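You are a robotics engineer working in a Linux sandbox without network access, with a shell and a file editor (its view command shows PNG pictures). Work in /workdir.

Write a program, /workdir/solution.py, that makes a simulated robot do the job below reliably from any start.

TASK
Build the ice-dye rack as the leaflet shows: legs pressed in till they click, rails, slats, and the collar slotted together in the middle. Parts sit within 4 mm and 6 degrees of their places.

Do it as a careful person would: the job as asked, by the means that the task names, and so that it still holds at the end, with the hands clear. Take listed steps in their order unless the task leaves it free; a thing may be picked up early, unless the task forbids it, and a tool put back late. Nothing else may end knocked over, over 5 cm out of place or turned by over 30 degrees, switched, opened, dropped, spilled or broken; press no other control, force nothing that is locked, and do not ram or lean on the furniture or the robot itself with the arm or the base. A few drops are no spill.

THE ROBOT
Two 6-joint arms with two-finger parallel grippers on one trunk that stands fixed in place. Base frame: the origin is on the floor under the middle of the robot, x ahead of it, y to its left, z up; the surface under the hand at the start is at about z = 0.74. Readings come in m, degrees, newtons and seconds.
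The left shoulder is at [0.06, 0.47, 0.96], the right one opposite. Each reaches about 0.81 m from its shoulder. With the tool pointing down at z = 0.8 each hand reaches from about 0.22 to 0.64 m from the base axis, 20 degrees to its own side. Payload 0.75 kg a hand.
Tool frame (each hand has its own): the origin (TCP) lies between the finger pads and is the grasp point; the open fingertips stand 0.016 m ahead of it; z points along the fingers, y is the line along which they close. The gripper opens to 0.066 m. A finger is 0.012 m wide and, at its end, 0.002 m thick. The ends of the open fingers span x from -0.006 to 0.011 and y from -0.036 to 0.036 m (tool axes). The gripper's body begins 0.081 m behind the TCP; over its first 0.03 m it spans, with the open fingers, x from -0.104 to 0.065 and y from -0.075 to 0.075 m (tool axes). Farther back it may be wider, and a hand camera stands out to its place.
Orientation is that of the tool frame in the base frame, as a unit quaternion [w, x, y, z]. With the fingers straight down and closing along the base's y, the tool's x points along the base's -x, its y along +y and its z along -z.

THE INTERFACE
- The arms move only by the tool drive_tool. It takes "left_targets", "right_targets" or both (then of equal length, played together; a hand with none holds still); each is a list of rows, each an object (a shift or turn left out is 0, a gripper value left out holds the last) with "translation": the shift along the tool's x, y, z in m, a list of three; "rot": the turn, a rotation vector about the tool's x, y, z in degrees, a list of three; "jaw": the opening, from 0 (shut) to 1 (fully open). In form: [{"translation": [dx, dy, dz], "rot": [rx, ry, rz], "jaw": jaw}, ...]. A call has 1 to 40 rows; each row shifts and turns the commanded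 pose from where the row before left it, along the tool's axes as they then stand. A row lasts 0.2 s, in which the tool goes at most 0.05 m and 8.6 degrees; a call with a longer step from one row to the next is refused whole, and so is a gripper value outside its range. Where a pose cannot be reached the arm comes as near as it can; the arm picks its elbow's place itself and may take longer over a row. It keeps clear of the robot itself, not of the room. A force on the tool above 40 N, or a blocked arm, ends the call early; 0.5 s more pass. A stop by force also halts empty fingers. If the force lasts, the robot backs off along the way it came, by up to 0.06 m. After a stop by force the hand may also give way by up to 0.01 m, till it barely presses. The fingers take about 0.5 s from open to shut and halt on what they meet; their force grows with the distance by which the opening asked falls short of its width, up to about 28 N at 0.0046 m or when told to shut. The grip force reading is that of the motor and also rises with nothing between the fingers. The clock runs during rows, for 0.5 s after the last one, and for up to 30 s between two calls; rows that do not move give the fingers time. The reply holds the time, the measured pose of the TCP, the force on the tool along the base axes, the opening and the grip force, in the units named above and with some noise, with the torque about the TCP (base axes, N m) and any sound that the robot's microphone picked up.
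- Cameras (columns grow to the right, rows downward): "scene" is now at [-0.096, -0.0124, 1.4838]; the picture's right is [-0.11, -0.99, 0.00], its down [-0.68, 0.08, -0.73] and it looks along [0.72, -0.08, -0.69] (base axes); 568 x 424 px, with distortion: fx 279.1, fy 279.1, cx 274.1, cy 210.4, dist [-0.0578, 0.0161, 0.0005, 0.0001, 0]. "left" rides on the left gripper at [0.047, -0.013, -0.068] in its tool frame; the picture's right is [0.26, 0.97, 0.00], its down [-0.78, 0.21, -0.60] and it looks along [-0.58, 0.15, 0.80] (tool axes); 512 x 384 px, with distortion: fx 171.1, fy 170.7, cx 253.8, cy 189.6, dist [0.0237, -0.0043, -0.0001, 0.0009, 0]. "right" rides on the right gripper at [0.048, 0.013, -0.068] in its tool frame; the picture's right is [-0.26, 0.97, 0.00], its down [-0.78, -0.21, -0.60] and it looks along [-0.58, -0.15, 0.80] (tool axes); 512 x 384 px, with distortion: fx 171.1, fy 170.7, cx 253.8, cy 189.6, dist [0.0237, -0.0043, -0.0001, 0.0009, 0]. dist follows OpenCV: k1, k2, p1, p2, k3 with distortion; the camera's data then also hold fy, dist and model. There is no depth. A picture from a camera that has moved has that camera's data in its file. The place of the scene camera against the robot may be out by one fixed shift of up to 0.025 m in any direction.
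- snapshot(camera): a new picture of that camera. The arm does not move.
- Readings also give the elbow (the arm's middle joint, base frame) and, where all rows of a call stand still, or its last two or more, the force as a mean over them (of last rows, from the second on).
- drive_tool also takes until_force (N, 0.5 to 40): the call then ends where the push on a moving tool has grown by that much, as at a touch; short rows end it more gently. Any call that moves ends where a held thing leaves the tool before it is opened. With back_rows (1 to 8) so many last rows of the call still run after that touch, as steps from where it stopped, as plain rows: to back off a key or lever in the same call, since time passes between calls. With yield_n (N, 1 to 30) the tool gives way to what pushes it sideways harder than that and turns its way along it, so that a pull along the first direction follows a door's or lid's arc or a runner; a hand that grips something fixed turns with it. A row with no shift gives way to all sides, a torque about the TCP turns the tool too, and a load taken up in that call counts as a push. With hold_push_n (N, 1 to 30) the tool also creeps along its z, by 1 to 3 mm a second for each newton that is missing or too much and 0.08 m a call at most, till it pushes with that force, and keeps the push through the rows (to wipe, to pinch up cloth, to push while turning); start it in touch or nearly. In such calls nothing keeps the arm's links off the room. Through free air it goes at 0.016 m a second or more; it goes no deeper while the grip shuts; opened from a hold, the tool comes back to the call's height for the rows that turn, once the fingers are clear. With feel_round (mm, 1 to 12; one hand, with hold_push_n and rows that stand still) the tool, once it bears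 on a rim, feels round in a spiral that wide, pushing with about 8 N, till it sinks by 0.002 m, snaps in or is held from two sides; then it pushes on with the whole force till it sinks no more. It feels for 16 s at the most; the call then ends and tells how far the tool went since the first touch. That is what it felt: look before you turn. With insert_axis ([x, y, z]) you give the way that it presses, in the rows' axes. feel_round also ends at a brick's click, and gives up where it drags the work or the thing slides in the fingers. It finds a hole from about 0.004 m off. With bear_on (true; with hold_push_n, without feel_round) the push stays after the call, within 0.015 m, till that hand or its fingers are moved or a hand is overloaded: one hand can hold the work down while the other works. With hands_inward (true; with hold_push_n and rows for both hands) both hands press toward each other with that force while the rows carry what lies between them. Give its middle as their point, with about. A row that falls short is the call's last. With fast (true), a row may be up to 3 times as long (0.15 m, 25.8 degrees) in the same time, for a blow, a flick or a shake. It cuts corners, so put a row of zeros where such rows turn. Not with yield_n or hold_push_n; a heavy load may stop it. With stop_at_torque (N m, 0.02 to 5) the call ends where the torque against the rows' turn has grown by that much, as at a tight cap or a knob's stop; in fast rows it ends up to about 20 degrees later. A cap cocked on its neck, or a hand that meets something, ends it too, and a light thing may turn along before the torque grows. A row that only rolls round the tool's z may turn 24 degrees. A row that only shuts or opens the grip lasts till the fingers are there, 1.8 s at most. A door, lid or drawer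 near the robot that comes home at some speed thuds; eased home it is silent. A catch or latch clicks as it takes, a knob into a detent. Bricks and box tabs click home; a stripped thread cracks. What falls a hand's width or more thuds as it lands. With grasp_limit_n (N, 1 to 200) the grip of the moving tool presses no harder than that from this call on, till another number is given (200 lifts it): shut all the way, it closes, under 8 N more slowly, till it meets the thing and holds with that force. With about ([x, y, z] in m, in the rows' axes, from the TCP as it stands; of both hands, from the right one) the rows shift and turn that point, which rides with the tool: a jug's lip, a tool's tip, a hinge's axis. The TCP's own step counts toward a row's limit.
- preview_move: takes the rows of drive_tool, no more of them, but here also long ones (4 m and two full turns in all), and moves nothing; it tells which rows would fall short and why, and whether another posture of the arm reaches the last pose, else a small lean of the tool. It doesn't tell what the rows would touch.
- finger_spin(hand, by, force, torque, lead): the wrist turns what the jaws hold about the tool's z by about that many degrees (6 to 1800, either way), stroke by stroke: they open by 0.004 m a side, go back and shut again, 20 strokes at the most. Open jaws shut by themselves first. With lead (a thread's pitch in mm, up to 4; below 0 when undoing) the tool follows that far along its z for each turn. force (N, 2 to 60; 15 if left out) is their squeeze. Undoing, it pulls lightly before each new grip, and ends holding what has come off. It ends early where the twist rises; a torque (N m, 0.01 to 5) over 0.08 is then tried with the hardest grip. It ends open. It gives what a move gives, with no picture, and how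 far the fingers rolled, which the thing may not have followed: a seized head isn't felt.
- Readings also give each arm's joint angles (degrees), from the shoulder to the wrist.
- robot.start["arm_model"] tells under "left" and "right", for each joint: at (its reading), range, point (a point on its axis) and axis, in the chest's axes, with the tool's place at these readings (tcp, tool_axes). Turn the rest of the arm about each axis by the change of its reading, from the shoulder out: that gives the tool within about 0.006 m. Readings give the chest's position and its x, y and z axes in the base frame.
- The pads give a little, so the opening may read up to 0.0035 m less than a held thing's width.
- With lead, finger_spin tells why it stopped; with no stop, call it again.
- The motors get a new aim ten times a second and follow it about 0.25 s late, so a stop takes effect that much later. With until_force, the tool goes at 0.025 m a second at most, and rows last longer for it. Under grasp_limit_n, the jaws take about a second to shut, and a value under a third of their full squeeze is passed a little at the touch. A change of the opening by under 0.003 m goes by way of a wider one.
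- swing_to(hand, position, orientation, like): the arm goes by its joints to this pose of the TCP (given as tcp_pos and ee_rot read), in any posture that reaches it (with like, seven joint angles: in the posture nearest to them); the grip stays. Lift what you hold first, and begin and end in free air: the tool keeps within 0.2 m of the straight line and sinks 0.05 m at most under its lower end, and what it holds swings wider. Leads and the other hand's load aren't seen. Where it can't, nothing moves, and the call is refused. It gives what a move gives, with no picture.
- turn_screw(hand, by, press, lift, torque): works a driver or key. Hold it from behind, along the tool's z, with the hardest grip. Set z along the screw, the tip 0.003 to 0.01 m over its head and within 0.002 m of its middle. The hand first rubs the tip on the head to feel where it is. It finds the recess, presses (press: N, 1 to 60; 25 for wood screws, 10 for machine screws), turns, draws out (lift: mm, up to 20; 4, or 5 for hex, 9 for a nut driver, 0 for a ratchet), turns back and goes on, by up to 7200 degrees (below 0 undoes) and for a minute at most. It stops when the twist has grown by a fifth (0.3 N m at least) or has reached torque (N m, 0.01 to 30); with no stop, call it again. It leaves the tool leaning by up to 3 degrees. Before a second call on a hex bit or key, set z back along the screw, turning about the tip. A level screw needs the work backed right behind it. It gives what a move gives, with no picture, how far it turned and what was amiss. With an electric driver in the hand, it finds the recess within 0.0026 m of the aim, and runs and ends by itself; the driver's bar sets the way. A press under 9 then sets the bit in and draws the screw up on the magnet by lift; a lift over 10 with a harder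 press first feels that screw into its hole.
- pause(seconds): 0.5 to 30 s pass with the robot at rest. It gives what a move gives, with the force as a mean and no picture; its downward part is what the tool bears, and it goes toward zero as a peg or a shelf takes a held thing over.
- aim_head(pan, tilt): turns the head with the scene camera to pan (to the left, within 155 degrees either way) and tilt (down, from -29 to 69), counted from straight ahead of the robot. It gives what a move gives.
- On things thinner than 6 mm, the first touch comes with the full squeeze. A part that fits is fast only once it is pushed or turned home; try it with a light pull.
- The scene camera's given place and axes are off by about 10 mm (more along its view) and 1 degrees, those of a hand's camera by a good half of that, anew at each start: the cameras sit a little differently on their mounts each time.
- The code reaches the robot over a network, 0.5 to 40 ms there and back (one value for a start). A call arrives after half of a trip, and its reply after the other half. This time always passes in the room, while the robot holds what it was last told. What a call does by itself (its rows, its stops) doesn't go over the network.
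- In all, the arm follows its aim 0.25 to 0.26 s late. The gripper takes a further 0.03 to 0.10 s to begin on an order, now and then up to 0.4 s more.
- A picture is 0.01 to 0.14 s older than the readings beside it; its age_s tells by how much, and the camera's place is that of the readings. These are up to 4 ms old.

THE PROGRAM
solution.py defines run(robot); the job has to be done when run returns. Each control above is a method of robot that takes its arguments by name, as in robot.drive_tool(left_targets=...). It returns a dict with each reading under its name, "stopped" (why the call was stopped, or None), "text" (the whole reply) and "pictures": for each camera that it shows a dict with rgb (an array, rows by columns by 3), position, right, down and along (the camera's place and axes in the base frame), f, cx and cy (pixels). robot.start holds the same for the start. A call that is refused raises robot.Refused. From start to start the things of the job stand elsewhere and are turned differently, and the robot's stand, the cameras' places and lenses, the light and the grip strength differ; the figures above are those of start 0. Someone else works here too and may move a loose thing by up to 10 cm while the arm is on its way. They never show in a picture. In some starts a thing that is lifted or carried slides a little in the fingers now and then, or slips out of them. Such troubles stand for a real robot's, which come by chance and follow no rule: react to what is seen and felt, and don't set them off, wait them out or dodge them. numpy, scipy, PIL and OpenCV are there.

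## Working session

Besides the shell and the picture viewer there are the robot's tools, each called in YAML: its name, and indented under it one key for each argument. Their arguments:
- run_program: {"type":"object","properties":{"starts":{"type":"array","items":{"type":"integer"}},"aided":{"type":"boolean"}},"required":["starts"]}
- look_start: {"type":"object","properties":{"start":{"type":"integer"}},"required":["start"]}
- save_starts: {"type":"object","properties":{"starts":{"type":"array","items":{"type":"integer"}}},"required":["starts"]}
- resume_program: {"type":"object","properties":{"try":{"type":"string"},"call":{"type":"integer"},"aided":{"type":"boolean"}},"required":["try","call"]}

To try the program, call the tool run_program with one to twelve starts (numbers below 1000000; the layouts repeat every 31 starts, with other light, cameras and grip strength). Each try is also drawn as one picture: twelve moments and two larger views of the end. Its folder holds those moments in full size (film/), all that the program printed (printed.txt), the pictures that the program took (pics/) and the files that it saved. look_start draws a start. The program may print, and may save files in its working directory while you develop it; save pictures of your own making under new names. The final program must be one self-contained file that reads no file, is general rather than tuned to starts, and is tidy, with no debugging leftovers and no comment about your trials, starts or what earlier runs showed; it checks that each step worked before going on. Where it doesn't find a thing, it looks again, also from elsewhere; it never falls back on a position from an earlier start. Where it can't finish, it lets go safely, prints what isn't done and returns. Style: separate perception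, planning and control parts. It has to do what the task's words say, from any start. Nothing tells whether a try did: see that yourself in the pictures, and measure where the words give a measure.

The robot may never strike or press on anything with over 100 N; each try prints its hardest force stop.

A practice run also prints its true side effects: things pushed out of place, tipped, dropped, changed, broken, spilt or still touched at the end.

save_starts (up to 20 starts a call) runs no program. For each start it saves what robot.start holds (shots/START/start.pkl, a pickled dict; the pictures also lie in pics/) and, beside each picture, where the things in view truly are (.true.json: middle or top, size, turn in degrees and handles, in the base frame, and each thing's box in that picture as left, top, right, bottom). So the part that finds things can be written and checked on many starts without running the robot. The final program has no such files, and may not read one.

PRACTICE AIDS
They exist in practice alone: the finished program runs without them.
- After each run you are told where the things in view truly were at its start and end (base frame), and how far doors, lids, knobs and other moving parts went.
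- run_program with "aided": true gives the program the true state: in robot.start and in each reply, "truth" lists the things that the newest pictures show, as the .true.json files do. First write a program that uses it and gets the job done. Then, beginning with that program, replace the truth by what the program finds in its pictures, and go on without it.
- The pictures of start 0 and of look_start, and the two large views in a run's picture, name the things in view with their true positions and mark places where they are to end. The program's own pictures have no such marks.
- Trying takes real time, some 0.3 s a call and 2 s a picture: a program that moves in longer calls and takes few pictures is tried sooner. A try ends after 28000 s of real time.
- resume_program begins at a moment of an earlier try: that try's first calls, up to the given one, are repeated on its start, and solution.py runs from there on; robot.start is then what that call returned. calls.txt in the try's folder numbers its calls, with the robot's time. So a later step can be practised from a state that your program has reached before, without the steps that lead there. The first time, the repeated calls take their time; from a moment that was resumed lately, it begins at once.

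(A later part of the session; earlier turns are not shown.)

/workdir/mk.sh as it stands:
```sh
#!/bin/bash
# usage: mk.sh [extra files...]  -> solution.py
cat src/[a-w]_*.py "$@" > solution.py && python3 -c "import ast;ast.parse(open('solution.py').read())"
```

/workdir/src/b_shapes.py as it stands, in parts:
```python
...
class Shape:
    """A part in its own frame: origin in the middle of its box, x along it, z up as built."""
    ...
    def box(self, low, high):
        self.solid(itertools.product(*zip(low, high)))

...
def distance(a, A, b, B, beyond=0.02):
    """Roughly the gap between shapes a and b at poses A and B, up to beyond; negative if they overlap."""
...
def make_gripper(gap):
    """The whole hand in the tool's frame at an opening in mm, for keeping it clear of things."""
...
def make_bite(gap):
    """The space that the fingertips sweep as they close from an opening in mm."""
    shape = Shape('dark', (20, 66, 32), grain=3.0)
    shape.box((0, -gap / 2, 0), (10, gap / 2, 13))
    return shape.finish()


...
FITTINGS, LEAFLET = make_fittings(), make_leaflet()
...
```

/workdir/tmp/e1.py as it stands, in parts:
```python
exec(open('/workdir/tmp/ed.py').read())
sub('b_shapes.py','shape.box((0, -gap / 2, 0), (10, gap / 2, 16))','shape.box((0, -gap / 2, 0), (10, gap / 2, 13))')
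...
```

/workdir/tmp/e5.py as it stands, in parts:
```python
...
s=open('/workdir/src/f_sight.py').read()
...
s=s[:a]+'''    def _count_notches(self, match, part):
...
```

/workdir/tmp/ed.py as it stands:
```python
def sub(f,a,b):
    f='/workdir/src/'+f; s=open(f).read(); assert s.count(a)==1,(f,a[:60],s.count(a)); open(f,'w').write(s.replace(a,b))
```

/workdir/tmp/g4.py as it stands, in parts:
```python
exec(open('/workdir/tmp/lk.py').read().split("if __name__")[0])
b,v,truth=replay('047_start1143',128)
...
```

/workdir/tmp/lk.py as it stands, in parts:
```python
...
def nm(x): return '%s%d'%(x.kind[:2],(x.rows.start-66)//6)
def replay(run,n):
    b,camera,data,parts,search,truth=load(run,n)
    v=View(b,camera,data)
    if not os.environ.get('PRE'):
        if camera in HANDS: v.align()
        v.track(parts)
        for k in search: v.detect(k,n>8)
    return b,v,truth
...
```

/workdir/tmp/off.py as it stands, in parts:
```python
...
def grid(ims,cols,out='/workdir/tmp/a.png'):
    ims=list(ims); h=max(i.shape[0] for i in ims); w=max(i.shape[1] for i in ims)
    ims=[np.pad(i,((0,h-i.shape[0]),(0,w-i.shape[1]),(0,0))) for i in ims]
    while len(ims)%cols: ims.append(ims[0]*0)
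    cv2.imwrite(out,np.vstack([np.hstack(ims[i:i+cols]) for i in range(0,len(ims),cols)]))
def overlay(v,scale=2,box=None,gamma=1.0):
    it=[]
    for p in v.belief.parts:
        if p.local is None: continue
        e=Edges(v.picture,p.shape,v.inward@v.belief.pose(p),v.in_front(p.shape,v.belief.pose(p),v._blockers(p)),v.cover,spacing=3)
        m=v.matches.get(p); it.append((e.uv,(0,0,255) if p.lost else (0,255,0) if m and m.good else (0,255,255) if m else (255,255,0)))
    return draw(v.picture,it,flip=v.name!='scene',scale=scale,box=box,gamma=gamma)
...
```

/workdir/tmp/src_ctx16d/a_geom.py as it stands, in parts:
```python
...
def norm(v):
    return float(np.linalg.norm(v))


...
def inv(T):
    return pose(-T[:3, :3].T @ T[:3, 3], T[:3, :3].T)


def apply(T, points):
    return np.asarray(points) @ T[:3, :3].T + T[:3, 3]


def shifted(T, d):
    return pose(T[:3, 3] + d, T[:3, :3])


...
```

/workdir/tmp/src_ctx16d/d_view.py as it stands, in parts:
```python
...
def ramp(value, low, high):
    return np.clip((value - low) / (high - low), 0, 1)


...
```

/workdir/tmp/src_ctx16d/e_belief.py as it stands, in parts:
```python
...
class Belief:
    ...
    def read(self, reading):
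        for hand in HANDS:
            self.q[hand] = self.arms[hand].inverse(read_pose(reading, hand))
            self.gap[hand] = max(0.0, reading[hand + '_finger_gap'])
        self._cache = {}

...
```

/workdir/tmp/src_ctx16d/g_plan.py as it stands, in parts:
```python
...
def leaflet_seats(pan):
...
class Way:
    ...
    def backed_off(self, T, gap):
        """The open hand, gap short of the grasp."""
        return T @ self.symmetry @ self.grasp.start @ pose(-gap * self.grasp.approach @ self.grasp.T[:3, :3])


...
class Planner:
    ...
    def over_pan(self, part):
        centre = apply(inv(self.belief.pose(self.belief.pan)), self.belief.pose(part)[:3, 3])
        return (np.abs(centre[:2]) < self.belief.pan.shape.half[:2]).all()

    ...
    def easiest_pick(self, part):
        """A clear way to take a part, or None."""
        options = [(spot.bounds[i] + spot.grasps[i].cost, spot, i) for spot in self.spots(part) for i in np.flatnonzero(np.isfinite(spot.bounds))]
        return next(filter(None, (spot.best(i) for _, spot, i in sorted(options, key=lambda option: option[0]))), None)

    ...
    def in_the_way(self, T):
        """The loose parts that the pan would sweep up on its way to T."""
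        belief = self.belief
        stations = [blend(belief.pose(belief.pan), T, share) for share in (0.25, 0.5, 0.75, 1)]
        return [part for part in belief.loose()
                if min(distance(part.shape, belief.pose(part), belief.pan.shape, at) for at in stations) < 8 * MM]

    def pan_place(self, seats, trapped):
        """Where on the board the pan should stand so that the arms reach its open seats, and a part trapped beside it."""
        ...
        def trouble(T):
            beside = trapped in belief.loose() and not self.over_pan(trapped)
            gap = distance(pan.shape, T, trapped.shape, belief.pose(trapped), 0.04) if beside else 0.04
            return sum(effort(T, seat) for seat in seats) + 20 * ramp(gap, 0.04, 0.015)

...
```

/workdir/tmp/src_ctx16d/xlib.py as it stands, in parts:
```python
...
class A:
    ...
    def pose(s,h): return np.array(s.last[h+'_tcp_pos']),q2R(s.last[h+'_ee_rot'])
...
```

```bash
cd /workdir && grep -n "pan_place" runs/049_start1130/debug.txt | awk '{print substr($0,1,20), substr($0,length($0)-120)}' | head -8; awk '/TEST DROP/{f=1} f' runs/049_start1130/debug.txt | grep -E " look " | cut -c1-200 | head -14; cat tmp/f2.py; cat tmp/lk.py | head -60
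```

```text
17:  49.3   25  < pa 72 0) seat(long wall 0 -46) seat(long wall 0 46) seat(short wall -66 0) seat(short wall 66 0)) None = [411.8 -64.7 760.8]
277: 332.5   55   <   72 0) seat(long wall 0 -46) seat(long wall 0 46) seat(short wall -66 0) seat(short wall 66 0)) ra2 = [411.9 -64.  760.6]
331: 400.0   63   <   72 0) seat(long wall 0 -46) seat(long wall 0 46) seat(short wall -66 0) seat(short wall 66 0)) ra2 = [412.2 -64.1 760.6]
385: 475.1   71   <   72 0) seat(long wall 0 -46) seat(long wall 0 46) seat(short wall -66 0) seat(short wall 66 0)) ra2 = [412.4 -63.7 760.6]
439: 550.5   79   <   72 0) seat(long wall 0 -46) seat(long wall 0 46) seat(short wall -66 0) seat(short wall 66 0)) ra2 = [414.2 -69.7 760.6]
494: 630.5   91   <   72 0) seat(long wall 0 -46) seat(long wall 0 46) seat(short wall -66 0) seat(short wall 66 0)) ra2 = [415.2 -71.  760.7]
548: 707.9  101   <   72 0) seat(long wall 0 -46) seat(long wall 0 46) seat(short wall -66 0) seat(short wall 66 0)) ra2 = [415.5 -71.4 760.7]
603: 784.8  110   <   72 0) seat(long wall 0 -46) seat(long wall 0 46) seat(short wall -66 0) seat(short wall 66 0)) ra2 = [416.3 -75.6 760.6]
 239.2   36   look 42 left bo0:0.86/0.3 d[ 0.  -0.  -0.5] [-0.1 -0.1  0.1] pa1:0.83/0.7 d[ 0.1  0.3 -0.4] [-0.1 -0.1  0.1] ra3:0.80/0.3 sl10:0.98/1.0 sl11:0.96/0.5 sl12:0.98/1.0 sl13:0.98/1.0 sl14:0.9
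 248.1   36   look 43 right bo0:0.66/0.3 d[0.8 0.4 0.5] [-0.1  0.1  0. ] pa1:0.88/0.6 d[0.9 0.4 0.4] [-0.1  0.1  0. ] ra2:0.73/0.4 ra3:0.88/0.8 lo4:0.87/0.8 sh7:0.91/0.4 sh8:0.98/0.9 sl11:0.97/1.0 le1
 251.0   36   look 44 right bo0:0.94/0.3 d[ 0.3 -1.3 -0.3] [ 0.1 -0.   0. ] pa1:0.91/0.6 d[ 0.3 -1.4 -0.1] [ 0.1 -0.   0. ] ra2:0.75/0.5 ra3:0.91/0.7 sh7:0.95/0.8 sl11:0.96/0.7 le18:0.61/0.2 le19:0.83
 258.7   37    look 45 left ra2:0.86/1.0 d[ 0.2 -0.1 -0.1] [-0.3  0.1 -0. ] pa1:0.92/0.4 d[ 0.1 -0.1 -0.2] [0.1 0.  0. ] le17:0.90/0.8 sl11:0.91/0.2 le19:0.81/0.2 sl13:0.95/0.3
 260.9   37    look 46 left ra2:0.89/0.9 d[0.2 0.2 0.3] [-0.3  0.  -0.1] pa1:0.79/0.2 d[-0.1  0.2  0.5] [-0.  -0.  -0.1] sl11:0.86/0.1 sl13:0.89/0.1
 279.8   44    look 47 left ra2:0.71/0.8 d[-0.3 -2.3  0.5] [-0.1  0.1  0.5] pa1:0.83/0.3 d[-0.3  1.1 -0.1] [ 0.1 -0.   0.1] sl11:0.97/0.4 le17:0.91/0.6
 281.6   44    look 48 left ra2:0.74/0.8 d[0.2 0.2 0.1] [ 0.5 -0.  -0.2] pa1:0.75/0.2 d[0.2 0.4 0.2] [ 0.1 -0.1  0. ] sl11:0.97/0.4
 299.8   50    look 49 left ra2:0.72/0.7 d[-0.6 -0.9  0.2] [0.3 0.2 0.1] pa1:0.86/0.3 d[ 0.1 -0.1 -0.3] [0. 0. 0.] sl11:0.96/0.6 le17:0.82/0.4 le18:0.88/0.2
 301.7   50    look 50 left ra2:0.70/0.7 d[ 0.  -0.1 -0.3] [-0.   0.2 -0. ] pa1:0.72/0.2 d[ 0.  -0.   0.1] [0.  0.  0.1] sl11:0.98/0.5
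 319.1   54    look 51 left ra2:0.89/0.6 d[ 0.6 -0.4 -0.2] [-1.2  0.4 -0. ] pa1:0.87/0.3 d[ 0.7 -0.   0.2] [-0.2  0.1  0.1] sl11:0.98/0.8 le17:0.91/0.8 le18:0.83/0.1
 320.6   54    look 52 left ra2:0.89/0.7 d[-0.3  0.4  0.2] [-0.5 -0.1  0.2] pa1:0.84/0.2 d[0.1 0.4 0.1] [ 0.  -0.   0.1] sl11:0.98/0.7
 335.2   56    look 53 left ra2:0.77/0.8 d[0.  0.6 0.8] [ 0.6 -0.5 -0.3] pa1:0.92/0.2 d[ 0.2 -0.9 -0.2] [-0.   0.   0.1] le17:0.92/0.8 sl11:0.96/0.5
 337.1   56    look 54 left ra2:0.74/0.9 d[-0.1  0.3 -0. ] [ 0.3  0.1 -0.1] pa1:0.79/0.2 d[ 0.2  0.3 -0.1] [-0.   0.   0.1] sl11:0.94/0.3 le17:0.91/0.4
 352.3   58    look 55 left ra2:0.85/1.0 d[-0.3 -0.7 -0. ] [-0.2  0.1  0.5] pa1:0.85/0.5 d[-1.6 -1.  -0.2] [0.1 0.1 0.1] le19:0.83/0.7 le17:0.93/0.8 sl13:0.67/0.2 bad


_seen=collections.Counter(); _lower=Skills.lower
def lower(self,part,way,seat,offset):
    _seen[part.kind]+=bool(seat.base)
    b=self.belief
    if seat.base and part.kind=='rail' and _seen['rail']==2:
        hover=self.way_down(part,way,seat,offset).tool(seat.entry+HOVER); pan=b.pose(b.pan); out=pan[:3,1]*np.sign(seat.T[1,3])
        T=shifted(hover,out*0.048); self.travel(way.hand,T); self.eyes.look(way.hand,b.pan,part)
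        T=shifted(self.way_down(part,way,seat,offset).tool(-0.034),out*0.047)
        self.motion.line(way.hand,T,pace=0.01,rest=1); self.motion.steer(way.hand,T); self.motion.steer(way.hand,T)
        say('TEST DROP',name(part),name(b.pose(part)))
        self.motion.grip(way.hand,self.grasp.width+8); self.motion.rest(way.hand,3); self.lift(way.hand,0.06); self.motion.grip(way.hand,0)
        raise Stopped('test drop')
    if seat.base and part.kind=='short wall' and _seen['short wall']==2:
        hover=self.way_down(part,way,seat,offset).tool(0.045); pan=b.pose(b.pan); out=pan[:3,1]*-np.sign(pan[1,1]+pan[0,1]*0.3)
        self.travel(way.hand,shifted(hover,out*0.095+EZ*0.01)); say('TEST DROP',name(part),name(b.pose(part)))
        self.motion.grip(way.hand,self.grasp.width+10); self.motion.rest(way.hand,3); self.motion.grip(way.hand,0)
        raise Stopped('test drop')
    return _lower(self,part,way,seat,offset)
Skills.lower=lower
# usage: lk.py RUNDIR N [N...]  replays looks and draws overlays.  env: S scale, BOX=x0,y0,x1,y1, PRE=1 (before update), G gamma, RAW=1
exec(open('/workdir/tmp/off.py').read())
def load(run,n):
    start=pickle.load(open(f'/workdir/runs/{run}/looks/start.pkl','rb'))
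    st,camera,data,idx,search,truth=pickle.load(open(f'/workdir/runs/{run}/looks/{n:03d}.pkl','rb'))
    b=Belief(start); e,P,parts,q,gap,seen=st
    b.errors,b.P,b.q,b.gap,b.seen_at=e,P,q,gap,seen
    for p,d in zip(b.parts,parts):
        d=dict(d); d['parent']=b.parts[d['parent']] if isinstance(d['parent'],int) else d['parent']
        if d['seat']:
            s=Seat.__new__(Seat); vars(s).update(d['seat']); d['seat']=s
        vars(p).update(d)
    b._cache={}
    data=dict(data,rgb=cv2.imdecode(data['rgb'],1))
    return b,camera,data,[b.parts[i] for i in idx],search,truth
def nm(x): return '%s%d'%(x.kind[:2],(x.rows.start-66)//6)
def replay(run,n):
    b,camera,data,parts,search,truth=load(run,n)
    v=View(b,camera,data)
    if not os.environ.get('PRE'):
        if camera in HANDS: v.align()
        v.track(parts)
        for k in search: v.detect(k,n>8)
    return b,v,truth
if __name__=='__main__' and sys.argv[0].endswith('lk.py'):
    ims=[]; box=os.environ.get('BOX'); box=box and [int(x) for x in box.split(',')]
    for n in map(int,sys.argv[2:]):
        b,v,truth=replay(sys.argv[1],n)
        print(n,v.name,' '.join('%s:%.2f/%.1f%s'%(nm(p),m.score,m.seen,'' if m.good else '!') for p,m in v.matches.items()))
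        S=int(os.environ.get('S',2)); G=float(os.environ.get('G',1))
        if os.environ.get('RAW'): ims.append(draw(v.picture,[],flip=v.name!='scene',scale=S,box=box,gamma=G))
        ims.append(overlay(v,S,box,G))
    grid(ims,int(os.environ.get('C',2)))
```

```bash
cd /workdir && cat > tmp/g6.py <<'EOF'
exec(open('/workdir/tmp/lk.py').read().split("if __name__")[0])
b,v,truth=replay('049_start1130',52)
seats=leaflet_seats(b.pan)
for p in b.parts:
    if p.seat: p.seat=min(seats,key=lambda s:norm(s.T-p.seat.T))
op=[s for s in seats if s not in [p.seat for p in b.parts]]
pl=Planner(b); part=b.parts[2]; now=b.pose(b.pan)
np.set_printoptions(precision=3,suppress=True)
print('rail in pan',inv(now)@b.pose(part)); print('pan',now); print('board',b.pose(b.board))
for t in truth:
    if 'rail' in t['name'] or 'pan' in t['name']: print(t)
print('gap',distance(b.pan.shape,now,part.shape,b.pose(part),0.04),'over',pl.over_pan(part))
T=pl.pan_place(op,part); print((T-now)[:3,3]*1000,[nm(p) for p in pl.in_the_way(T)])
w=pl.easiest_pick(part); tool=w.backed_off(b.pose(part),0)
print('tool in pan',inv(now)@tool, w.opening)
print('bite',distance(make_bite(round(w.opening)),tool,b.pan.shape,now), distance(make_gripper(round(w.opening)),tool,b.pan.shape,now))
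print(b.pan.shape.low,b.pan.shape.high)
grid([overlay(v,2)],1)
EOF
timeout 300 python3 tmp/g6.py; grep -n "def make_pan" -A25 src/b_shapes.py; sed -n 1,124p src/b_shapes.py
```

```text
rail in pan [[ 1.     0.002 -0.01  -0.   ]
 [-0.002  1.     0.007 -0.109]
 [ 0.011 -0.007  1.     0.   ]
 [ 0.     0.     0.     1.   ]]
pan [[-0.974 -0.227  0.     0.412]
 [ 0.227 -0.974  0.    -0.064]
 [ 0.     0.     1.     0.761]
 [ 0.     0.     0.     1.   ]]
board [[ 1.     0.008 -0.     0.454]
 [-0.008  1.     0.    -0.039]
 [ 0.    -0.     1.     0.749]
 [ 0.     0.     0.     1.   ]]
{'name': 'drip pan', 'centre': [0.408, -0.059, 0.761], 'size': [0.27, 0.2, 0.024], 'yaw': 167.0, 'tilt': 0, 'foot_top_z': [0.749, 0.773]}
{'name': 'notched rail', 'centre': [0.393, -0.124, 0.821], 'size': [0.236, 0.018, 0.022], 'yaw': 167.0, 'tilt': 0, 'foot_top_z': [0.81, 0.832]}
{'name': 'notched rail', 'centre': [0.433, 0.047, 0.76], 'size': [0.236, 0.018, 0.022], 'yaw': -13.0, 'tilt': 0, 'foot_top_z': [0.749, 0.771]}
gap 0.0003018898962780653 over False
[0. 0. 0.] ['ra2']
tool in pan [[ 0.969 -0.002 -0.249  0.019]
 [-0.004 -1.    -0.007 -0.109]
 [-0.249  0.007 -0.969  0.011]
 [ 0.     0.     0.     1.   ]] 29
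bite -0.0004288408361547563 0.001505720642620752
[-0.135 -0.1   -0.012] [0.135 0.1   0.012]
203:def make_pan():
204-    shape = Shape('plain', (270, 200, 24), grain=5.0)
205-    top, floor, rim, wall, corner, outer, inner = 10.4, -9.0, 12.0, 2.4, 16.0, 13.4, 9.3
206-    for x, y in itertools.product((-105, 105), (-68, 68)):
207-        shape.tube(x, y, floor, outer, top, outer)
208-        shape.circle((x, y, top), outer, (0, 1, inner - outer, 0), (1, 0, 0, floor - top))
209-        shape.circle((x, y, top), inner, (0, 1, outer - inner, 0), (-1, 0, 0, floor - top))
210-    for out, reach, run, span in rectangle_sides(134.7, 99.8):
211-        a, b = out * reach - run * (span - corner), out * reach + run * (span - corner)
212-        drop = EZ * (-12 - rim)
213-        shape.line(a + EZ * rim, b + EZ * rim, EZ, out, -out * wall, drop, weight=0.3)
214-        shape.line(a + EZ * rim - out * wall, b + EZ * rim - out * wall, EZ, -out, out * wall, drop, weight=0.3)
215-        shape.box(a - run * corner * 0.7 - EZ * 12, b + run * corner * 0.7 - out * wall + EZ * rim)
216-    shape.box((-131, -96, -12), (131, 96, floor))
217-    return shape.finish()
218-
219-
220-def rectangle_sides(hx, hy):
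221-    return (EX, hx, EY, hy), (-EX, hx, EY, hy), (EY, hy, EX, hx), (-EY, hy, EX, hx)
222-
223-
224-def make_board():
225-    """The work board; z = 0 is its top."""
226-    shape = Shape('grey', (340, 820, 18), grain=8.0)
227-    for out, reach, run, span in rectangle_sides(170, 410):
228-        a, b = out * reach - run * span, out * reach + run * span


# ======================================================================================
# Part models: sharp edges to find in pictures, convex solids for hiding and for collisions
# ======================================================================================
class Shape:
    """A part in its own frame: origin in the middle of its box, x along it, z up as built."""
    SPACING, GLANCING = 1.5 * MM, 0.25

    def __init__(self, colour, size, grain=4.0):
        self.colour, self.grain = colour, grain * MM
        self.half = np.array(size) * MM / 2
        self.samples, self.tubes, self.hulls = [], [], []

    def line(self, a, b, n1, n2, w1, w2, convex=True, weight=1.0):
        """An edge between faces with normals n1, n2, which extend from it by the vectors w1, w2."""
        a, b = np.array(a) * MM, np.array(b) * MM
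        count = max(1, round(norm(b - a) / self.SPACING))
        for share in (np.arange(count) + 0.5) / count:
            self.samples.append(np.r_[a + (b - a) * share, (b - a) / count, n1, n2,
                                      np.array(w1) * MM, np.array(w2) * MM, convex, weight])

    def circle(self, centre, radius, face1, face2, convex=True, weight=1.0):
        """A round edge about z; each face is (radial and axial normal, radial and axial extent)."""
        count = max(16, round(2 * math.pi * radius * MM / self.SPACING * 1.5))
        for angle in np.arange(count) * 2 * math.pi / count:
            out = np.array([math.cos(angle), math.sin(angle), 0])
            n1, w1, n2, w2 = [out * r + EZ * z for r, z in np.reshape(face1 + face2, (4, 2))]
            self.samples.append(np.r_[(np.array(centre) + out * radius) * MM,
                                      cross(EZ, out) * 2 * math.pi * radius * MM / count,
                                      unit(n1), unit(n2), w1 * MM, w2 * MM, convex, weight])

    def prism(self, profile, width):
        """The edges of a counter-clockwise (x, z) profile drawn out along y."""
        points = np.array([(x, 0, z) for x, z in profile], float)
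        sides = np.roll(points, -1, 0) - points
        normals = unit(cross(EY, sides))
        for i, (a, side, n) in enumerate(zip(points, sides, normals)):
            for y in (EY, -EY):
                self.line(a + y * width / 2, a + side + y * width / 2, y, n, -n * 9, -y * width)
            self.line(a - EY * width / 2, a + EY * width / 2, normals[i - 1], n, -sides[i - 1], side,
                      convex=side @ normals[i - 1] < 0)

    def solid(self, vertices):
        self.hulls.append(np.array(list(vertices), float) * MM)

    def slab(self, profile, width):
        self.solid((x, y, z) for x, z in profile for y in (-width / 2, width / 2))

    def box(self, low, high):
        self.solid(itertools.product(*zip(low, high)))

    def tube(self, x, y, z0, r0, z1, r1):
        self.tubes.append(np.array([x, y, z0, r0, z1, r1]) * MM)
        self.solid((x + r * math.cos(a), y + r * math.sin(a), z)
                   for z, r in ((z0, r0), (z1, r1)) for a in np.arange(10) * math.pi / 5)

    def finish(self):
        table = np.array(self.samples).reshape(-1, 20)
        self.point, self.along, self.n1, self.n2, self.w1, self.w2 = np.split(table[:, :18], 6, axis=1)
        self.convex, self.weight = table[:, 18] > 0, table[:, 19]
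        planes, wire = [], []
        for vertices in self.hulls:
            hull = ConvexHull(vertices)
            planes.append(np.unique(hull.equations.round(5), axis=0))
            for i, j in itertools.combinations(hull.vertices, 2):
                a, b = vertices[i], vertices[j]
                on_both = (np.abs(planes[-1] @ np.c_[[a, b], [1, 1]].T) < 2e-5).all(1)
                if on_both.sum() >= 2:
                    wire.append(np.linspace(a, b, 2 + int(norm(b - a) / self.grain)))
        most = max(len(p) for p in planes)
        self.planes = np.array([np.vstack([p] + [p[:1]] * (most - len(p))) for p in planes])
        wire = np.vstack(wire)
        self.wire = wire[np.unique(np.round(wire / (0.4 * self.grain)), axis=0, return_index=True)[1]]
        self.low, self.high = wire.min(0), wire.max(0)
        self.corners = np.array(list(itertools.product(*zip(self.low, self.high))))
        self.radius = float(np.linalg.norm(wire, axis=1).max())
        return self

    def clearance(self, points):
        """Roughly the distance of points (own frame) from the part; negative inside."""
        return (self.planes[..., :3] @ points.T + self.planes[..., 3:]).max(1).min(0)

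    def hides(self, eye, points, grow=-0.4 * MM):
        """Which points (own frame) the part covers when seen from eye."""
        start = (self.planes[..., :3] @ eye + self.planes[..., 3] - grow)[..., None]
        rate = self.planes[..., :3] @ (points - eye).T
        t = -start / np.where(np.abs(rate) < 1e-9, 1e-9, rate)
        enter = np.maximum(np.where(rate < 0, t, 0).max(1), 0)
        return (enter < np.where(rate >= 0, t, 1).min(1).clip(None, 1)).any(0)

    def outline(self, eye):
        """Edge samples that face the eye: point, step along, step inward, is-silhouette, weight, face extents.

        The pale parts show by their shading alone: there inward means toward the brighter, upturned face.
        The glossy coloured ones lose their colour on faces seen at a glancing angle, so those count as turned away.
        """
        sight, glancing = unit(eye - self.point), self.GLANCING * (self.colour in ('green', 'blue', 'orange'))
        front1, front2 = (sight * self.n1).sum(1) > glancing, (sight * self.n2).sum(1) > glancing
        keep = np.where(self.convex, front1 | front2, front1 & front2)
        near = np.where(front1[:, None], self.w1, self.w2)
        far = np.where(front1[:, None], self.w2, self.w1)
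        inward = np.where((front1 != front2)[:, None], -(self.n1 + self.n2), near)
        rim, shaded = front1 != front2, self.colour in ('white', 'plain')
        if shaded:
            inward, rim = inward * np.where(np.where(front1, self.n1[:, 2], self.n2[:, 2]) > 0.5, 1, -1)[:, None], keep
        rows = [np.c_[self.point, self.along, unit(inward), rim, self.weight, near, far][keep]]
        for x, y, z0, r0, z1, r1 in self.tubes:
            offset = eye[:2] - (x, y)
            slope = (r1 - r0) / (z1 - z0)
            cosine = (r0 + slope * (eye[2] - z0)) / max(norm(offset), 1e-6)
            if abs(cosine) > 0.9:
                continue
            count = max(2, round((z1 - z0) / self.SPACING))
            share = ((np.arange(count) + 0.5) / count)[:, None]
            for side in (-1, 1):
                angle = math.atan2(offset[1], offset[0]) + side * math.acos(cosine)
                out = np.array([math.cos(angle), math.sin(angle), 0])
                a, b = np.array([x, y, z0]) + out * r0, np.array([x, y, z1]) + out * r1
                rest = np.r_[(b - a) / count, out if shaded else -out, 1, 1, -out * 2 * r0, -out * 2 * r0]
                rows.append(np.c_[a + (b - a) * share, np.tile(rest, (count, 1))])
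        return np.vstack(rows)
```

```bash
cd /workdir && cat >> tmp/g6.py <<'EOF'
board=b.pose(b.board); pan=b.pan
print([ (apply(board,h).min(0),apply(board,h).max(0)) for h in FITTINGS.hulls])
for shift in itertools.product(np.arange(-0.18, 0.1, 0.02), np.arange(-0.12, 0.13, 0.015), [0]):
    T = shifted(now, shift)
    on_board = (np.abs(apply(inv(board) @ T, pan.shape.corners)[:, :2]) < b.board.shape.half[:2] + 0.008).all()
    if on_board and shift[1]<0.01: print(np.round(shift,3), round(distance(pan.shape,T,FITTINGS,board),3), round(distance(pan.shape, T, part.shape, b.pose(part), 0.04),3))
EOF
timeout 300 python3 tmp/g6.py | tail -32
```

```text
 [-0.249  0.007 -0.969  0.011]
 [ 0.     0.     0.     1.   ]] 29
bite -0.0004288408361547563 0.001505720642620752
[-0.135 -0.1   -0.012] [0.135 0.1   0.012]
[(array([ 0.47 , -0.236,  0.749]), array([ 0.494, -0.212,  0.755])), (array([ 0.469, -0.296,  0.749]), array([ 0.494, -0.272,  0.755])), (array([ 0.545, -0.237,  0.749]), array([ 0.569, -0.213,  0.755])), (array([ 0.544, -0.297,  0.749]), array([ 0.569, -0.273,  0.755])), (array([0.454, 0.126, 0.749]), array([0.462, 0.346, 0.755])), (array([0.569, 0.125, 0.749]), array([0.577, 0.345, 0.755]))]
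[ 0.02 -0.12  0.  ] -0.002 0.04
[ 0.02  -0.105  0.   ] -0.002 0.04
[ 0.02 -0.09  0.  ] -0.002 0.04
[ 0.02  -0.075  0.   ] -0.002 0.04
[ 0.02 -0.06  0.  ] -0.002 0.04
[ 0.02  -0.045  0.   ] -0.002 0.039
[ 0.02 -0.03  0.  ] 0.001 0.025
[ 0.02  -0.015  0.   ] 0.009 0.01
[0.02 0.   0.  ] 0.019 -0.004
[ 0.04 -0.12  0.  ] -0.004 0.04
[ 0.04  -0.105  0.   ] -0.002 0.04
[ 0.04 -0.09  0.  ] -0.003 0.04
[ 0.04  -0.075  0.   ] -0.004 0.04
[ 0.04 -0.06  0.  ] -0.004 0.04
[ 0.04  -0.045  0.   ] -0.002 0.035
[ 0.04 -0.03  0.  ] -0.002 0.02
[ 0.04  -0.015  0.   ] 0.007 0.006
[0.04 0.   0.  ] 0.018 -0.007
[ 0.06 -0.12  0.  ] -0.004 0.04
[ 0.06  -0.105  0.   ] -0.002 0.04
[ 0.06 -0.09  0.  ] -0.004 0.04
[ 0.06  -0.075  0.   ] -0.004 0.04
[ 0.06 -0.06  0.  ] -0.004 0.04
[ 0.06  -0.045  0.   ] -0.002 0.03
[ 0.06 -0.03  0.  ] -0.001 0.016
[ 0.06  -0.015  0.   ] 0.007 0.001
[0.06 0.   0.  ] 0.02 -0.006
```

View /workdir/tmp/a.png

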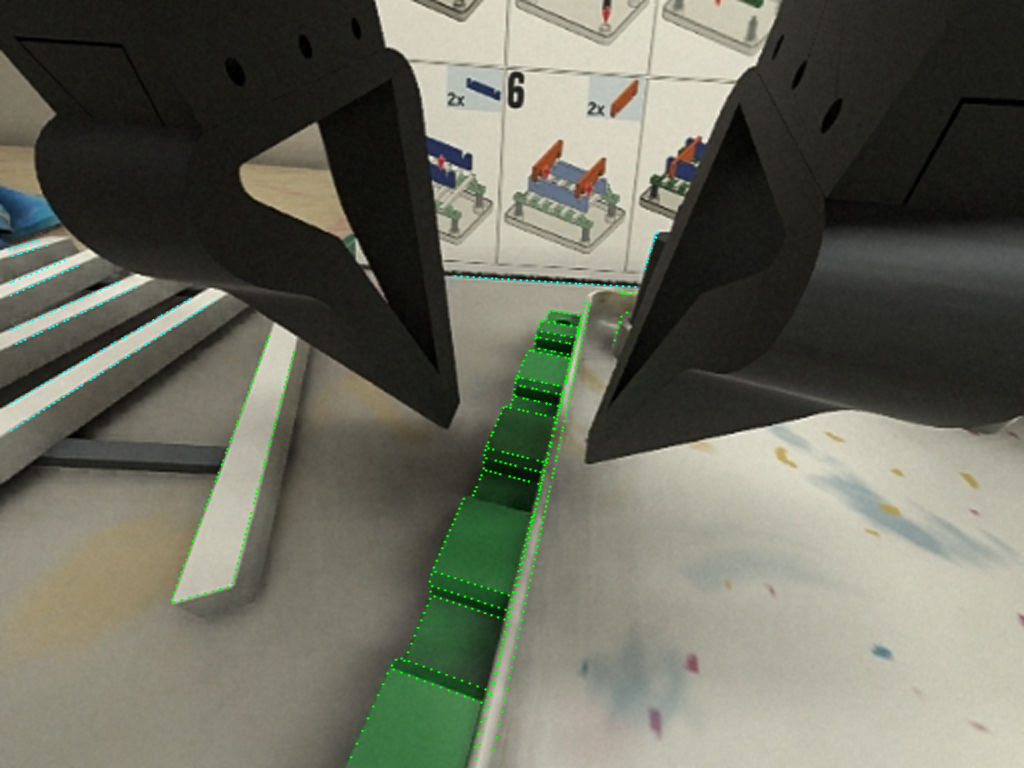

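```bash
cd /workdir && cat tmp/ed.py && python3 - <<'EOF'
exec(open('/workdir/tmp/ed.py').read())
sub('b_shapes.py','''    """The space that the fingertips sweep as they close from an opening in mm."""
    shape = Shape('dark', (20, 66, 32), grain=3.0)
    shape.box((0, -gap / 2, 0), (10, gap / 2, 13))''','''    """The space that the fingertips sweep as they close from an opening in mm."""
    shape = Shape('dark', (20, 66, 32), grain=3.0)
    shape.box((0, -gap / 2, -16), (10, gap / 2, 13))''')
sub('g_plan.py',"+ 20 * ramp(gap, 0.04, 0.015)","+ 30 * ramp(gap, 0.03, 0.0)")
EOF
./mk.sh; timeout 300 python3 tmp/g6.py 2>&1 | sed -n 17,30p; cat tmp/p1.py | tail -40; ls tmp/*.out tmp/p1* 
```

```text
def sub(f,a,b):
    f='/workdir/src/'+f; s=open(f).read(); assert s.count(a)==1,(f,a[:60],s.count(a)); open(f,'w').write(s.replace(a,b))
[ 20. -15.   0.] ['ra2']
Traceback (most recent call last):
  File "/workdir/tmp/g6.py", line 14, in <module>
    w=pl.easiest_pick(part); tool=w.backed_off(b.pose(part),0)
                                  ^^^^^^^^^^^^
AttributeError: 'NoneType' object has no attribute 'backed_off'
        m=re.match(r'\s+(.*?)\s+\[(.*?)\] yaw\s+(\S+) tilt\s+(\S+)',r)
        if not m or m[1] not in KIND: continue
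        kind=KIND[m[1]]; c=np.array(eval(m[2])); yaw=float(m[3])*DEG; tilt=float(m[4])
        R=rot(EZ*(yaw+(kind=='slat' or (kind=='leg' and tilt>45))*math.pi/2))
        if kind=='leg' and tilt>45: R=R@QUARTER_Y
        elif tilt>45 and kind!='slat': R=R@QUARTER_X
        p=next(p for p in b.of_kind(kind) if p.lost); b.put(p,pose(c,R),np.zeros((6,6))); p.lost=False; p.sightings=3
        if kind=='slat' and abs(abs(yaw/DEG)-90)<0.6: slats.append(c)
    xs=[round(c[0]-0.057,3) for c in slats]; bx=min((0.45,0.5,0.55),key=lambda v:-sum(abs(x-v)<0.0015 for x in xs))
    ys=[c[1] for c in slats if abs(c[0]-0.057-bx)<0.0015]
    by=max((-0.135,-0.085,-0.035,0.015,0.065),key=lambda v:sum(any(abs(y-v-0.19-0.045*k)<0.0015 for k in range(5)) for y in ys))
    b.put(b.board,pose((bx,by,BOARD_TOP)),np.zeros((6,6))); b.board.lost=False
    return b
def lean(w): G=w.grasp.T; return math.degrees(math.asin(np.clip(cross(w.grasp.approach,G[:3,2])@G[:3,1],-1,1)))
def show(p,k): return '%s%s%s%.1f'%(k[:2]+('~' if p.pick.grasp.start is not p.pick.grasp.T else '^' if len(p.pick.grasp.slacks)==1 else ''),p.pick.hand[0],'>H' if p.taker else '>R' if p.seat.base is None else ':',p.cost)
if __name__=='__main__' and sys.argv[0].endswith('p1.py'):
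  for s in map(int,sys.argv[1:]):
    b=truth_belief(s); pl=Planner(b); seats=leaflet_seats(b.pan); t=time.time(); out=[]
    T=pl.pan_place(seats,None); now=b.pose(b.pan); block=pl.in_the_way(T) if T is not now else []
    out.append('board%s pan%s move%s'%(b.pose(b.board)[:2,3]*1000,now[:2,3]*1000,(T-now)[:2,3]*1000)); t1=time.time()-t
    for p in block:
        keep=[np.vstack([apply(X,b.pan.shape.corners) for X in (now,T)])]
        plan=pl.aside(p,pl.spots(p,b.pose(p)),b.pose(p)[:2,3],keep)
        if plan.pick: out.append('A'+show(plan,p.kind)); b.shift(p,plan.seat.T)
        else: out.append('A-FAIL-'+p.kind)
    if T is not now:
        plan=pl.direct(b.pan,pl.spots(b.pan,now),Seat('pan',T)); out.append('drag%.1f'%plan.cost); b.shift(b.pan,T)
    for step in range(2,7):
        open_=[x for x in seats if x.step==step]
        for _ in range(12):
            if not open_: break
            loose=b.loose(open_[0].kind)
            if not loose: out.append('NOPART'); break
            mid=np.mean([b.pose(p)[:3,3] for p in loose],0)
            seat=max(open_,key=lambda x:norm(pl.goal(x)[:3,3]-mid))
            plan=pl.choose(loose,seat); p=plan.part; src={p:pl.spots(p) for p in loose}
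            if not plan.pick: out.append('FAIL-%s%s'%(seat.kind,[(b.pose(p)[:2,3]*1000,[np.isfinite(x.bounds).sum() for x in src[p]]) for p in loose])); open_.remove(seat); continue
            out.append(show(plan,p.kind)); b.shift(p,pl.goal(plan.seat))
            if plan.seat is seat: b.attach(p,b.pan); p.seat=seat; open_.remove(seat)
    print(s,' '.join(out),'| %.0f+%.0fs'%(t1,time.time()-t-t1),flush=True)
tmp/mk1.out
tmp/p1.out
tmp/p1.out
tmp/p1.py
tmp/p3a.out
tmp/p3b.out
```

```bash
cd /workdir && head -5 tmp/p1.py; head -8 tmp/off.py; ls -la tmp/p1.out tmp/p3a.out tmp/p3b.out; wc -l tmp/p1.out tmp/p3a.out tmp/p3b.out; (timeout 550 python3 tmp/p1.py $(seq 0 15) > tmp/p4a.out 2>&1 &) ; timeout 550 python3 tmp/p1.py $(seq 16 30) > tmp/p4b.out 2>&1; sleep 20; wc -l tmp/p4?.out; cat tmp/p3a.out tmp/p3b.out | sed 's/|.*//' | sort -n > tmp/o3; cat tmp/p4a.out tmp/p4b.out | sed 's/|.*//' | sort -n > tmp/o4; diff tmp/o3 tmp/o4 | cut -c1-300 | head -20
```

```text
# offline planner run on true layouts
exec(open('/workdir/tmp/off.py').read())
np.set_printoptions(precision=0,suppress=True)
def truth_belief(s):
    start=pickle.load(open(f'/workdir/shots/{s}/start.pkl','rb')); b=Belief(start)
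import os; os.environ['OMP_NUM_THREADS']=os.environ['OPENBLAS_NUM_THREADS']='1'
import resource; resource.setrlimit(resource.RLIMIT_DATA,(1400<<20,1400<<20))
import sys,pickle,json,time,glob
for f in sorted(glob.glob('/workdir/src/[a-w]_*.py')): exec(compile(open(f).read(),f,'exec'))
np.set_printoptions(precision=2,suppress=True,linewidth=200)
KIND={'drip pan':'pan','notched rail':'rail','rack slat':'slat','rack leg':'leg','long collar wall':'long wall','short collar wall':'short wall'}
def draw(pic,items,flip=True,scale=2,box=None,gamma=1.0):
    im=cv2.resize((255*(pic.rgb/255)**gamma).astype(np.uint8)[:,:,::-1],None,fx=scale,fy=scale,interpolation=cv2.INTER_CUBIC).copy()
-rw-r--r-- 1 agent agent 6833 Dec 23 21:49 tmp/p1.out
-rw-r--r-- 1 agent agent  614 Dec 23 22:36 tmp/p3a.out
-rw-r--r-- 1 agent agent 1379 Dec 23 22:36 tmp/p3b.out
  31 tmp/p1.out
   6 tmp/p3a.out
  15 tmp/p3b.out
  52 total
  16 tmp/p4a.out
  15 tmp/p4b.out
  31 total
1,21c1,31
< [(('leg', False), 2), (('leg', True), 18), (('long wall', False), 4), (('long wall', True), 16), (('rail', False), 4), (('rail', True), 16), (('short wall', False), 3), (('short wall', True), 17), (('slat', True), 20)]
< [(('leg', True), 20), (('long wall', True), 20), (('rail', True), 20), (('short wall', False), 3), (('short wall', True), 17), (('slat', False), 2), (('slat', True), 18)]
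< 4 4 short wall 1 inpan [451.  71. 758.] ['FAIL short wall [array([451.,  71., 758.])]'] 8s
< 6 3 rail 2  [606. 117. 758.] ['FAIL rail [array([606., 117., 758.])]'] 3s
< 17 20 slat 0 inpan [411. -37. 758.] ['FAIL slat [array([411., -37., 758.])]'] 45s
< 19 11 short wall 1 inpan [408. -61. 758.] ['FAIL short wall [array([408., -61., 758.])]'] 7s
< 23 27 long wall 1 inpan [461. -63. 758.] ['FAIL long wall [array([461., -63., 758.])]'] 9s
< 24 17 short wall 2 inpan [401.  -0. 758.] ['FAIL short wall [array([401.,  -0., 758.])]'] 8s
< 27 12 slat 0 inpan [384. -28. 758.] ['FAIL slat [array([384., -28., 758.])]'] 22s
< 30 16 leg 1  [628.  44. 758.] ['sll>R4.9', 'sll>R3.3', 'lel:2.4'] 2s
< 36 2 rail 1  [456. -70. 758.] ['FAIL rail [array([456., -70., 758.])]'] 3s
< 39 22 short wall 2 inpan [403. -80. 758.] ['FAIL short wall [array([403., -80., 758.])]'] 9s
< 46 26 rail 1  [612. -91. 758.] ['FAIL rail [array([612., -91., 758.])]'] 3s
< 51 18 rail 3  [618. -32. 760.] ['FAIL rail [array([618., -32., 760.])]'] 3s
< 53 8 long wall 2 inpan [371. -40. 758.] ['FAIL long wall [array([371., -40., 758.])]'] 12s
< 75 26 leg 2  [562. -96. 758.] ['FAIL leg [array([562., -96., 758.])]'] 2s
< 78 22 long wall 2 inpan [426.  49. 758.] ['FAIL long wall [array([426.,  49., 758.])]'] 9s
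< 80 15 leg 2  [590.  62. 758.] ['FAIL leg [array([590.,  62., 758.])]'] 2s
< 84 8 short wall 2  [ 575. -127.  754.] ['FAIL short wall [array([ 575., -127.,  754.])]'] 3s
```

```bash
cd /workdir && mv src src_new && cp -r tmp/src_ctx16d src && { (timeout 550 python3 tmp/p1.py $(seq 0 15) > tmp/p5a.out 2>&1 &) ; timeout 550 python3 tmp/p1.py $(seq 16 30) > tmp/p5b.out 2>&1; sleep 15; }; rm -r src; mv src_new src; cat tmp/p5a.out tmp/p5b.out | sed 's/|.*//' | sort -n > tmp/o5; wc -l tmp/o5; diff tmp/o5 tmp/o4 | cut -c1-300 | head -20; grep -c FAIL tmp/o4; diff -r tmp/src_ctx16d src | head -20
```

```text
31 tmp/o5
0
diff -r tmp/src_ctx16d/b_shapes.py src/b_shapes.py
296c296
<     shape.box((0, -gap / 2, 0), (10, gap / 2, 13))
---
>     shape.box((0, -gap / 2, -16), (10, gap / 2, 13))
diff -r tmp/src_ctx16d/g_plan.py src/g_plan.py
449c449
<             return sum(effort(T, seat) for seat in seats) + 20 * ramp(gap, 0.04, 0.015)
---
>             return sum(effort(T, seat) for seat in seats) + 30 * ramp(gap, 0.03, 0.0)
```

```bash
cd /workdir && ./mk.sh && cp solution.py tmp/final_050.py && rm -rf tmp/src_ctx17a && cp -r src tmp/src_ctx17a && ./mk.sh src/z_debug.py tmp/f2.py && grep -n "CAP" src/z_debug.py | head -3
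```

```text
52:    if Dbg.t>CAP: say('TIME CAP'); return False
58:CAP=2000
```

run_program:
  starts: [1130]
  aided: true

```text
start 1130: the program ran to its end; ended at 911 s after 791 calls; force stops 0; side effects: none; picture: runs/050_start1130/film.png
truly, at the start (base frame, m): drip pan middle [0.408, -0.061, 0.761], turned 167.0 degrees; notched rail middle [0.303, 0.337, 0.76], turned -105.0 degrees; notched rail middle [0.372, 0.24, 0.76], turned -90.0 degrees; rack slat middle [0.507, 0.335, 0.761], turned -90.0 degrees; rack slat middle [0.521, 0.288, 0.761], turned -82.0 degrees; rack slat middle [0.507, 0.245, 0.761], turned -90.0 degrees; rack slat middle [0.507, 0.2, 0.761], turned -90.0 degrees; rack slat middle [0.49, 0.144, 0.758], turned 110.0 degrees; long collar wall middle [0.434, -0.468, 0.767], turned 127.0 degrees; short collar wall middle [0.429, -0.33, 0.769], turned 0.0 degrees; long collar wall middle [0.482, -0.365, 0.769], turned 0.0 degrees; short collar wall middle [0.596, -0.19, 0.769], turned -84.0 degrees; rack leg middle [0.538, -0.426, 0.781], turned 121.0 degrees; rack leg middle [0.3, -0.247, 0.781], turned -5.0 degrees; rack leg middle [0.582, -0.329, 0.781], turned -134.0 degrees; rack leg middle [0.387, -0.258, 0.781], turned -81.0 degrees
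truly, at the end (base frame, m): drip pan middle [0.419, -0.075, 0.761], turned 170.0 degrees; notched rail middle [0.407, -0.142, 0.821], turned 170.0 degrees; notched rail middle [0.43, -0.009, 0.821], turned -10.0 degrees; rack slat middle [0.49, -0.087, 0.83], turned -10.0 degrees; rack slat middle [0.419, -0.076, 0.83], turned 170.0 degrees; rack slat middle [0.454, -0.082, 0.83], turned 170.0 degrees; rack slat middle [0.348, -0.061, 0.83], turned 170.0 degrees; rack slat middle [0.383, -0.069, 0.83], turned -10.0 degrees; long collar wall middle [0.427, -0.029, 0.856], turned -11.0 degrees; short collar wall middle [0.354, -0.061, 0.856], turned 79.0 degrees; long collar wall middle [0.409, -0.12, 0.856], turned -11.0 degrees; short collar wall middle [0.482, -0.088, 0.856], turned 79.0 degrees; rack leg middle [0.534, -0.027, 0.791], turned -145.0 degrees; rack leg middle [0.51, -0.161, 0.791], turned -15.0 degrees; rack leg middle [0.328, 0.011, 0.791], turned -100.0 degrees; rack leg middle [0.303, -0.123, 0.791], turned -47.0 degrees
A rail has slipped out of the fingers; looking for it.
A slat does not seem to sit well; doing it over.
A long wall does not seem to sit well; doing it over.
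A long wall does not seem to sit well; doing it over.
A short wall has slipped out of the fingers; looking for it.
The rack is built.
```

```bash
cd /workdir && ./mk.sh && cmp solution.py tmp/final_050.py && echo tidy; cat tmp/ends.py; head -2 tmp/ends042.txt; ls runs/050_start1130
```

```text
tidy
import sys, numpy as np, math
S={'leg':[(x,y) for x in(-105,105) for y in(-68,68)],'rail':[(0,68),(0,-68)],'slat':[(36*k,0) for k in range(-2,3)],'long':[(0,46),(0,-46)],'short':[(66,0),(-66,0)]}
Z={'leg':791,'rail':821,'slat':830,'long':856,'short':856}; Y={'rail':0,'slat':0,'long':0,'short':90}
for line in open(sys.argv[1]):
    s,rest=line.strip().split('|'); R=[(w[0],np.array(w[1:4],float)*1000,float(w[4])) for w in (t.split() for t in rest.split(';'))]
    _,c,yaw=R[0]; th=math.radians(yaw); loc=lambda p,th:np.array([[math.cos(th),math.sin(th)],[-math.sin(th),math.cos(th)]])@(p-c)[:2]
    L=np.array([loc(p,th) for k,p,_ in R if k=='leg']); N=np.sign(L)*(105,68); d=L-N; th+=np.sum(N[:,0]*d[:,1]-N[:,1]*d[:,0])/np.sum(N**2)
    worst={}; used=set(); ang=0
    for k,p,y in R[1:]:
        q=loc(p,th); i=int(np.argmin([np.linalg.norm(q-a) for a in S[k]])); used.add((k,i))
        worst[k]=max(worst.get(k,0),math.hypot(np.linalg.norm(q-S[k][i]),p[2]-Z[k]))
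        if k in Y: ang=max(ang,abs((y-math.degrees(th)-Y[k]+90)%180-90))
    print(s,'seats filled',len(used),'/15 worst mm',{k:round(v,1) for k,v in worst.items()},'worst deg %.1f'%ang)
1032|pan .478 -.135 .761 -90;rail .547 -.135 .821 90;rail .41 -.135 .821 -90;slat .478 -.063 .83 -90;slat .478 -.135 .83 90;slat .478 -.172 .83 90;slat .479 -.207 .83 90;slat .479 -.099 .83 90;long .524 -.136 .856 90;short .479 -.201 .856 179;long .432 -.135 .856 -90;short .478 -.069 .856 180;leg .41 -.24 .791 0;leg .546 -.24 .791 0;leg .546 -.03 .791 0;leg .41 -.03 .791 0
1035|pan .431 -.037 .761 -90;rail .364 -.037 .821 -90;rail .5 -.037 .821 -90;slat .431 -.001 .83 -90;slat .433 .035 .83 -90;slat .432 -.037 .83 -90;slat .432 -.073 .83 -90;slat .432 -.109 .83 90;long .386 -.037 .856 -90;short .432 -.103 .856 0;long .478 -.037 .856 90;short .433 .029 .856 180;leg .364 .069 .791 0;leg .363 -.141 .791 0;leg .5 .068 .791 0;leg .499 -.142 .791 0
calls.pkl
calls.txt
debug.txt
film
film.png
looks
pics
printed.txt
solution.py
```

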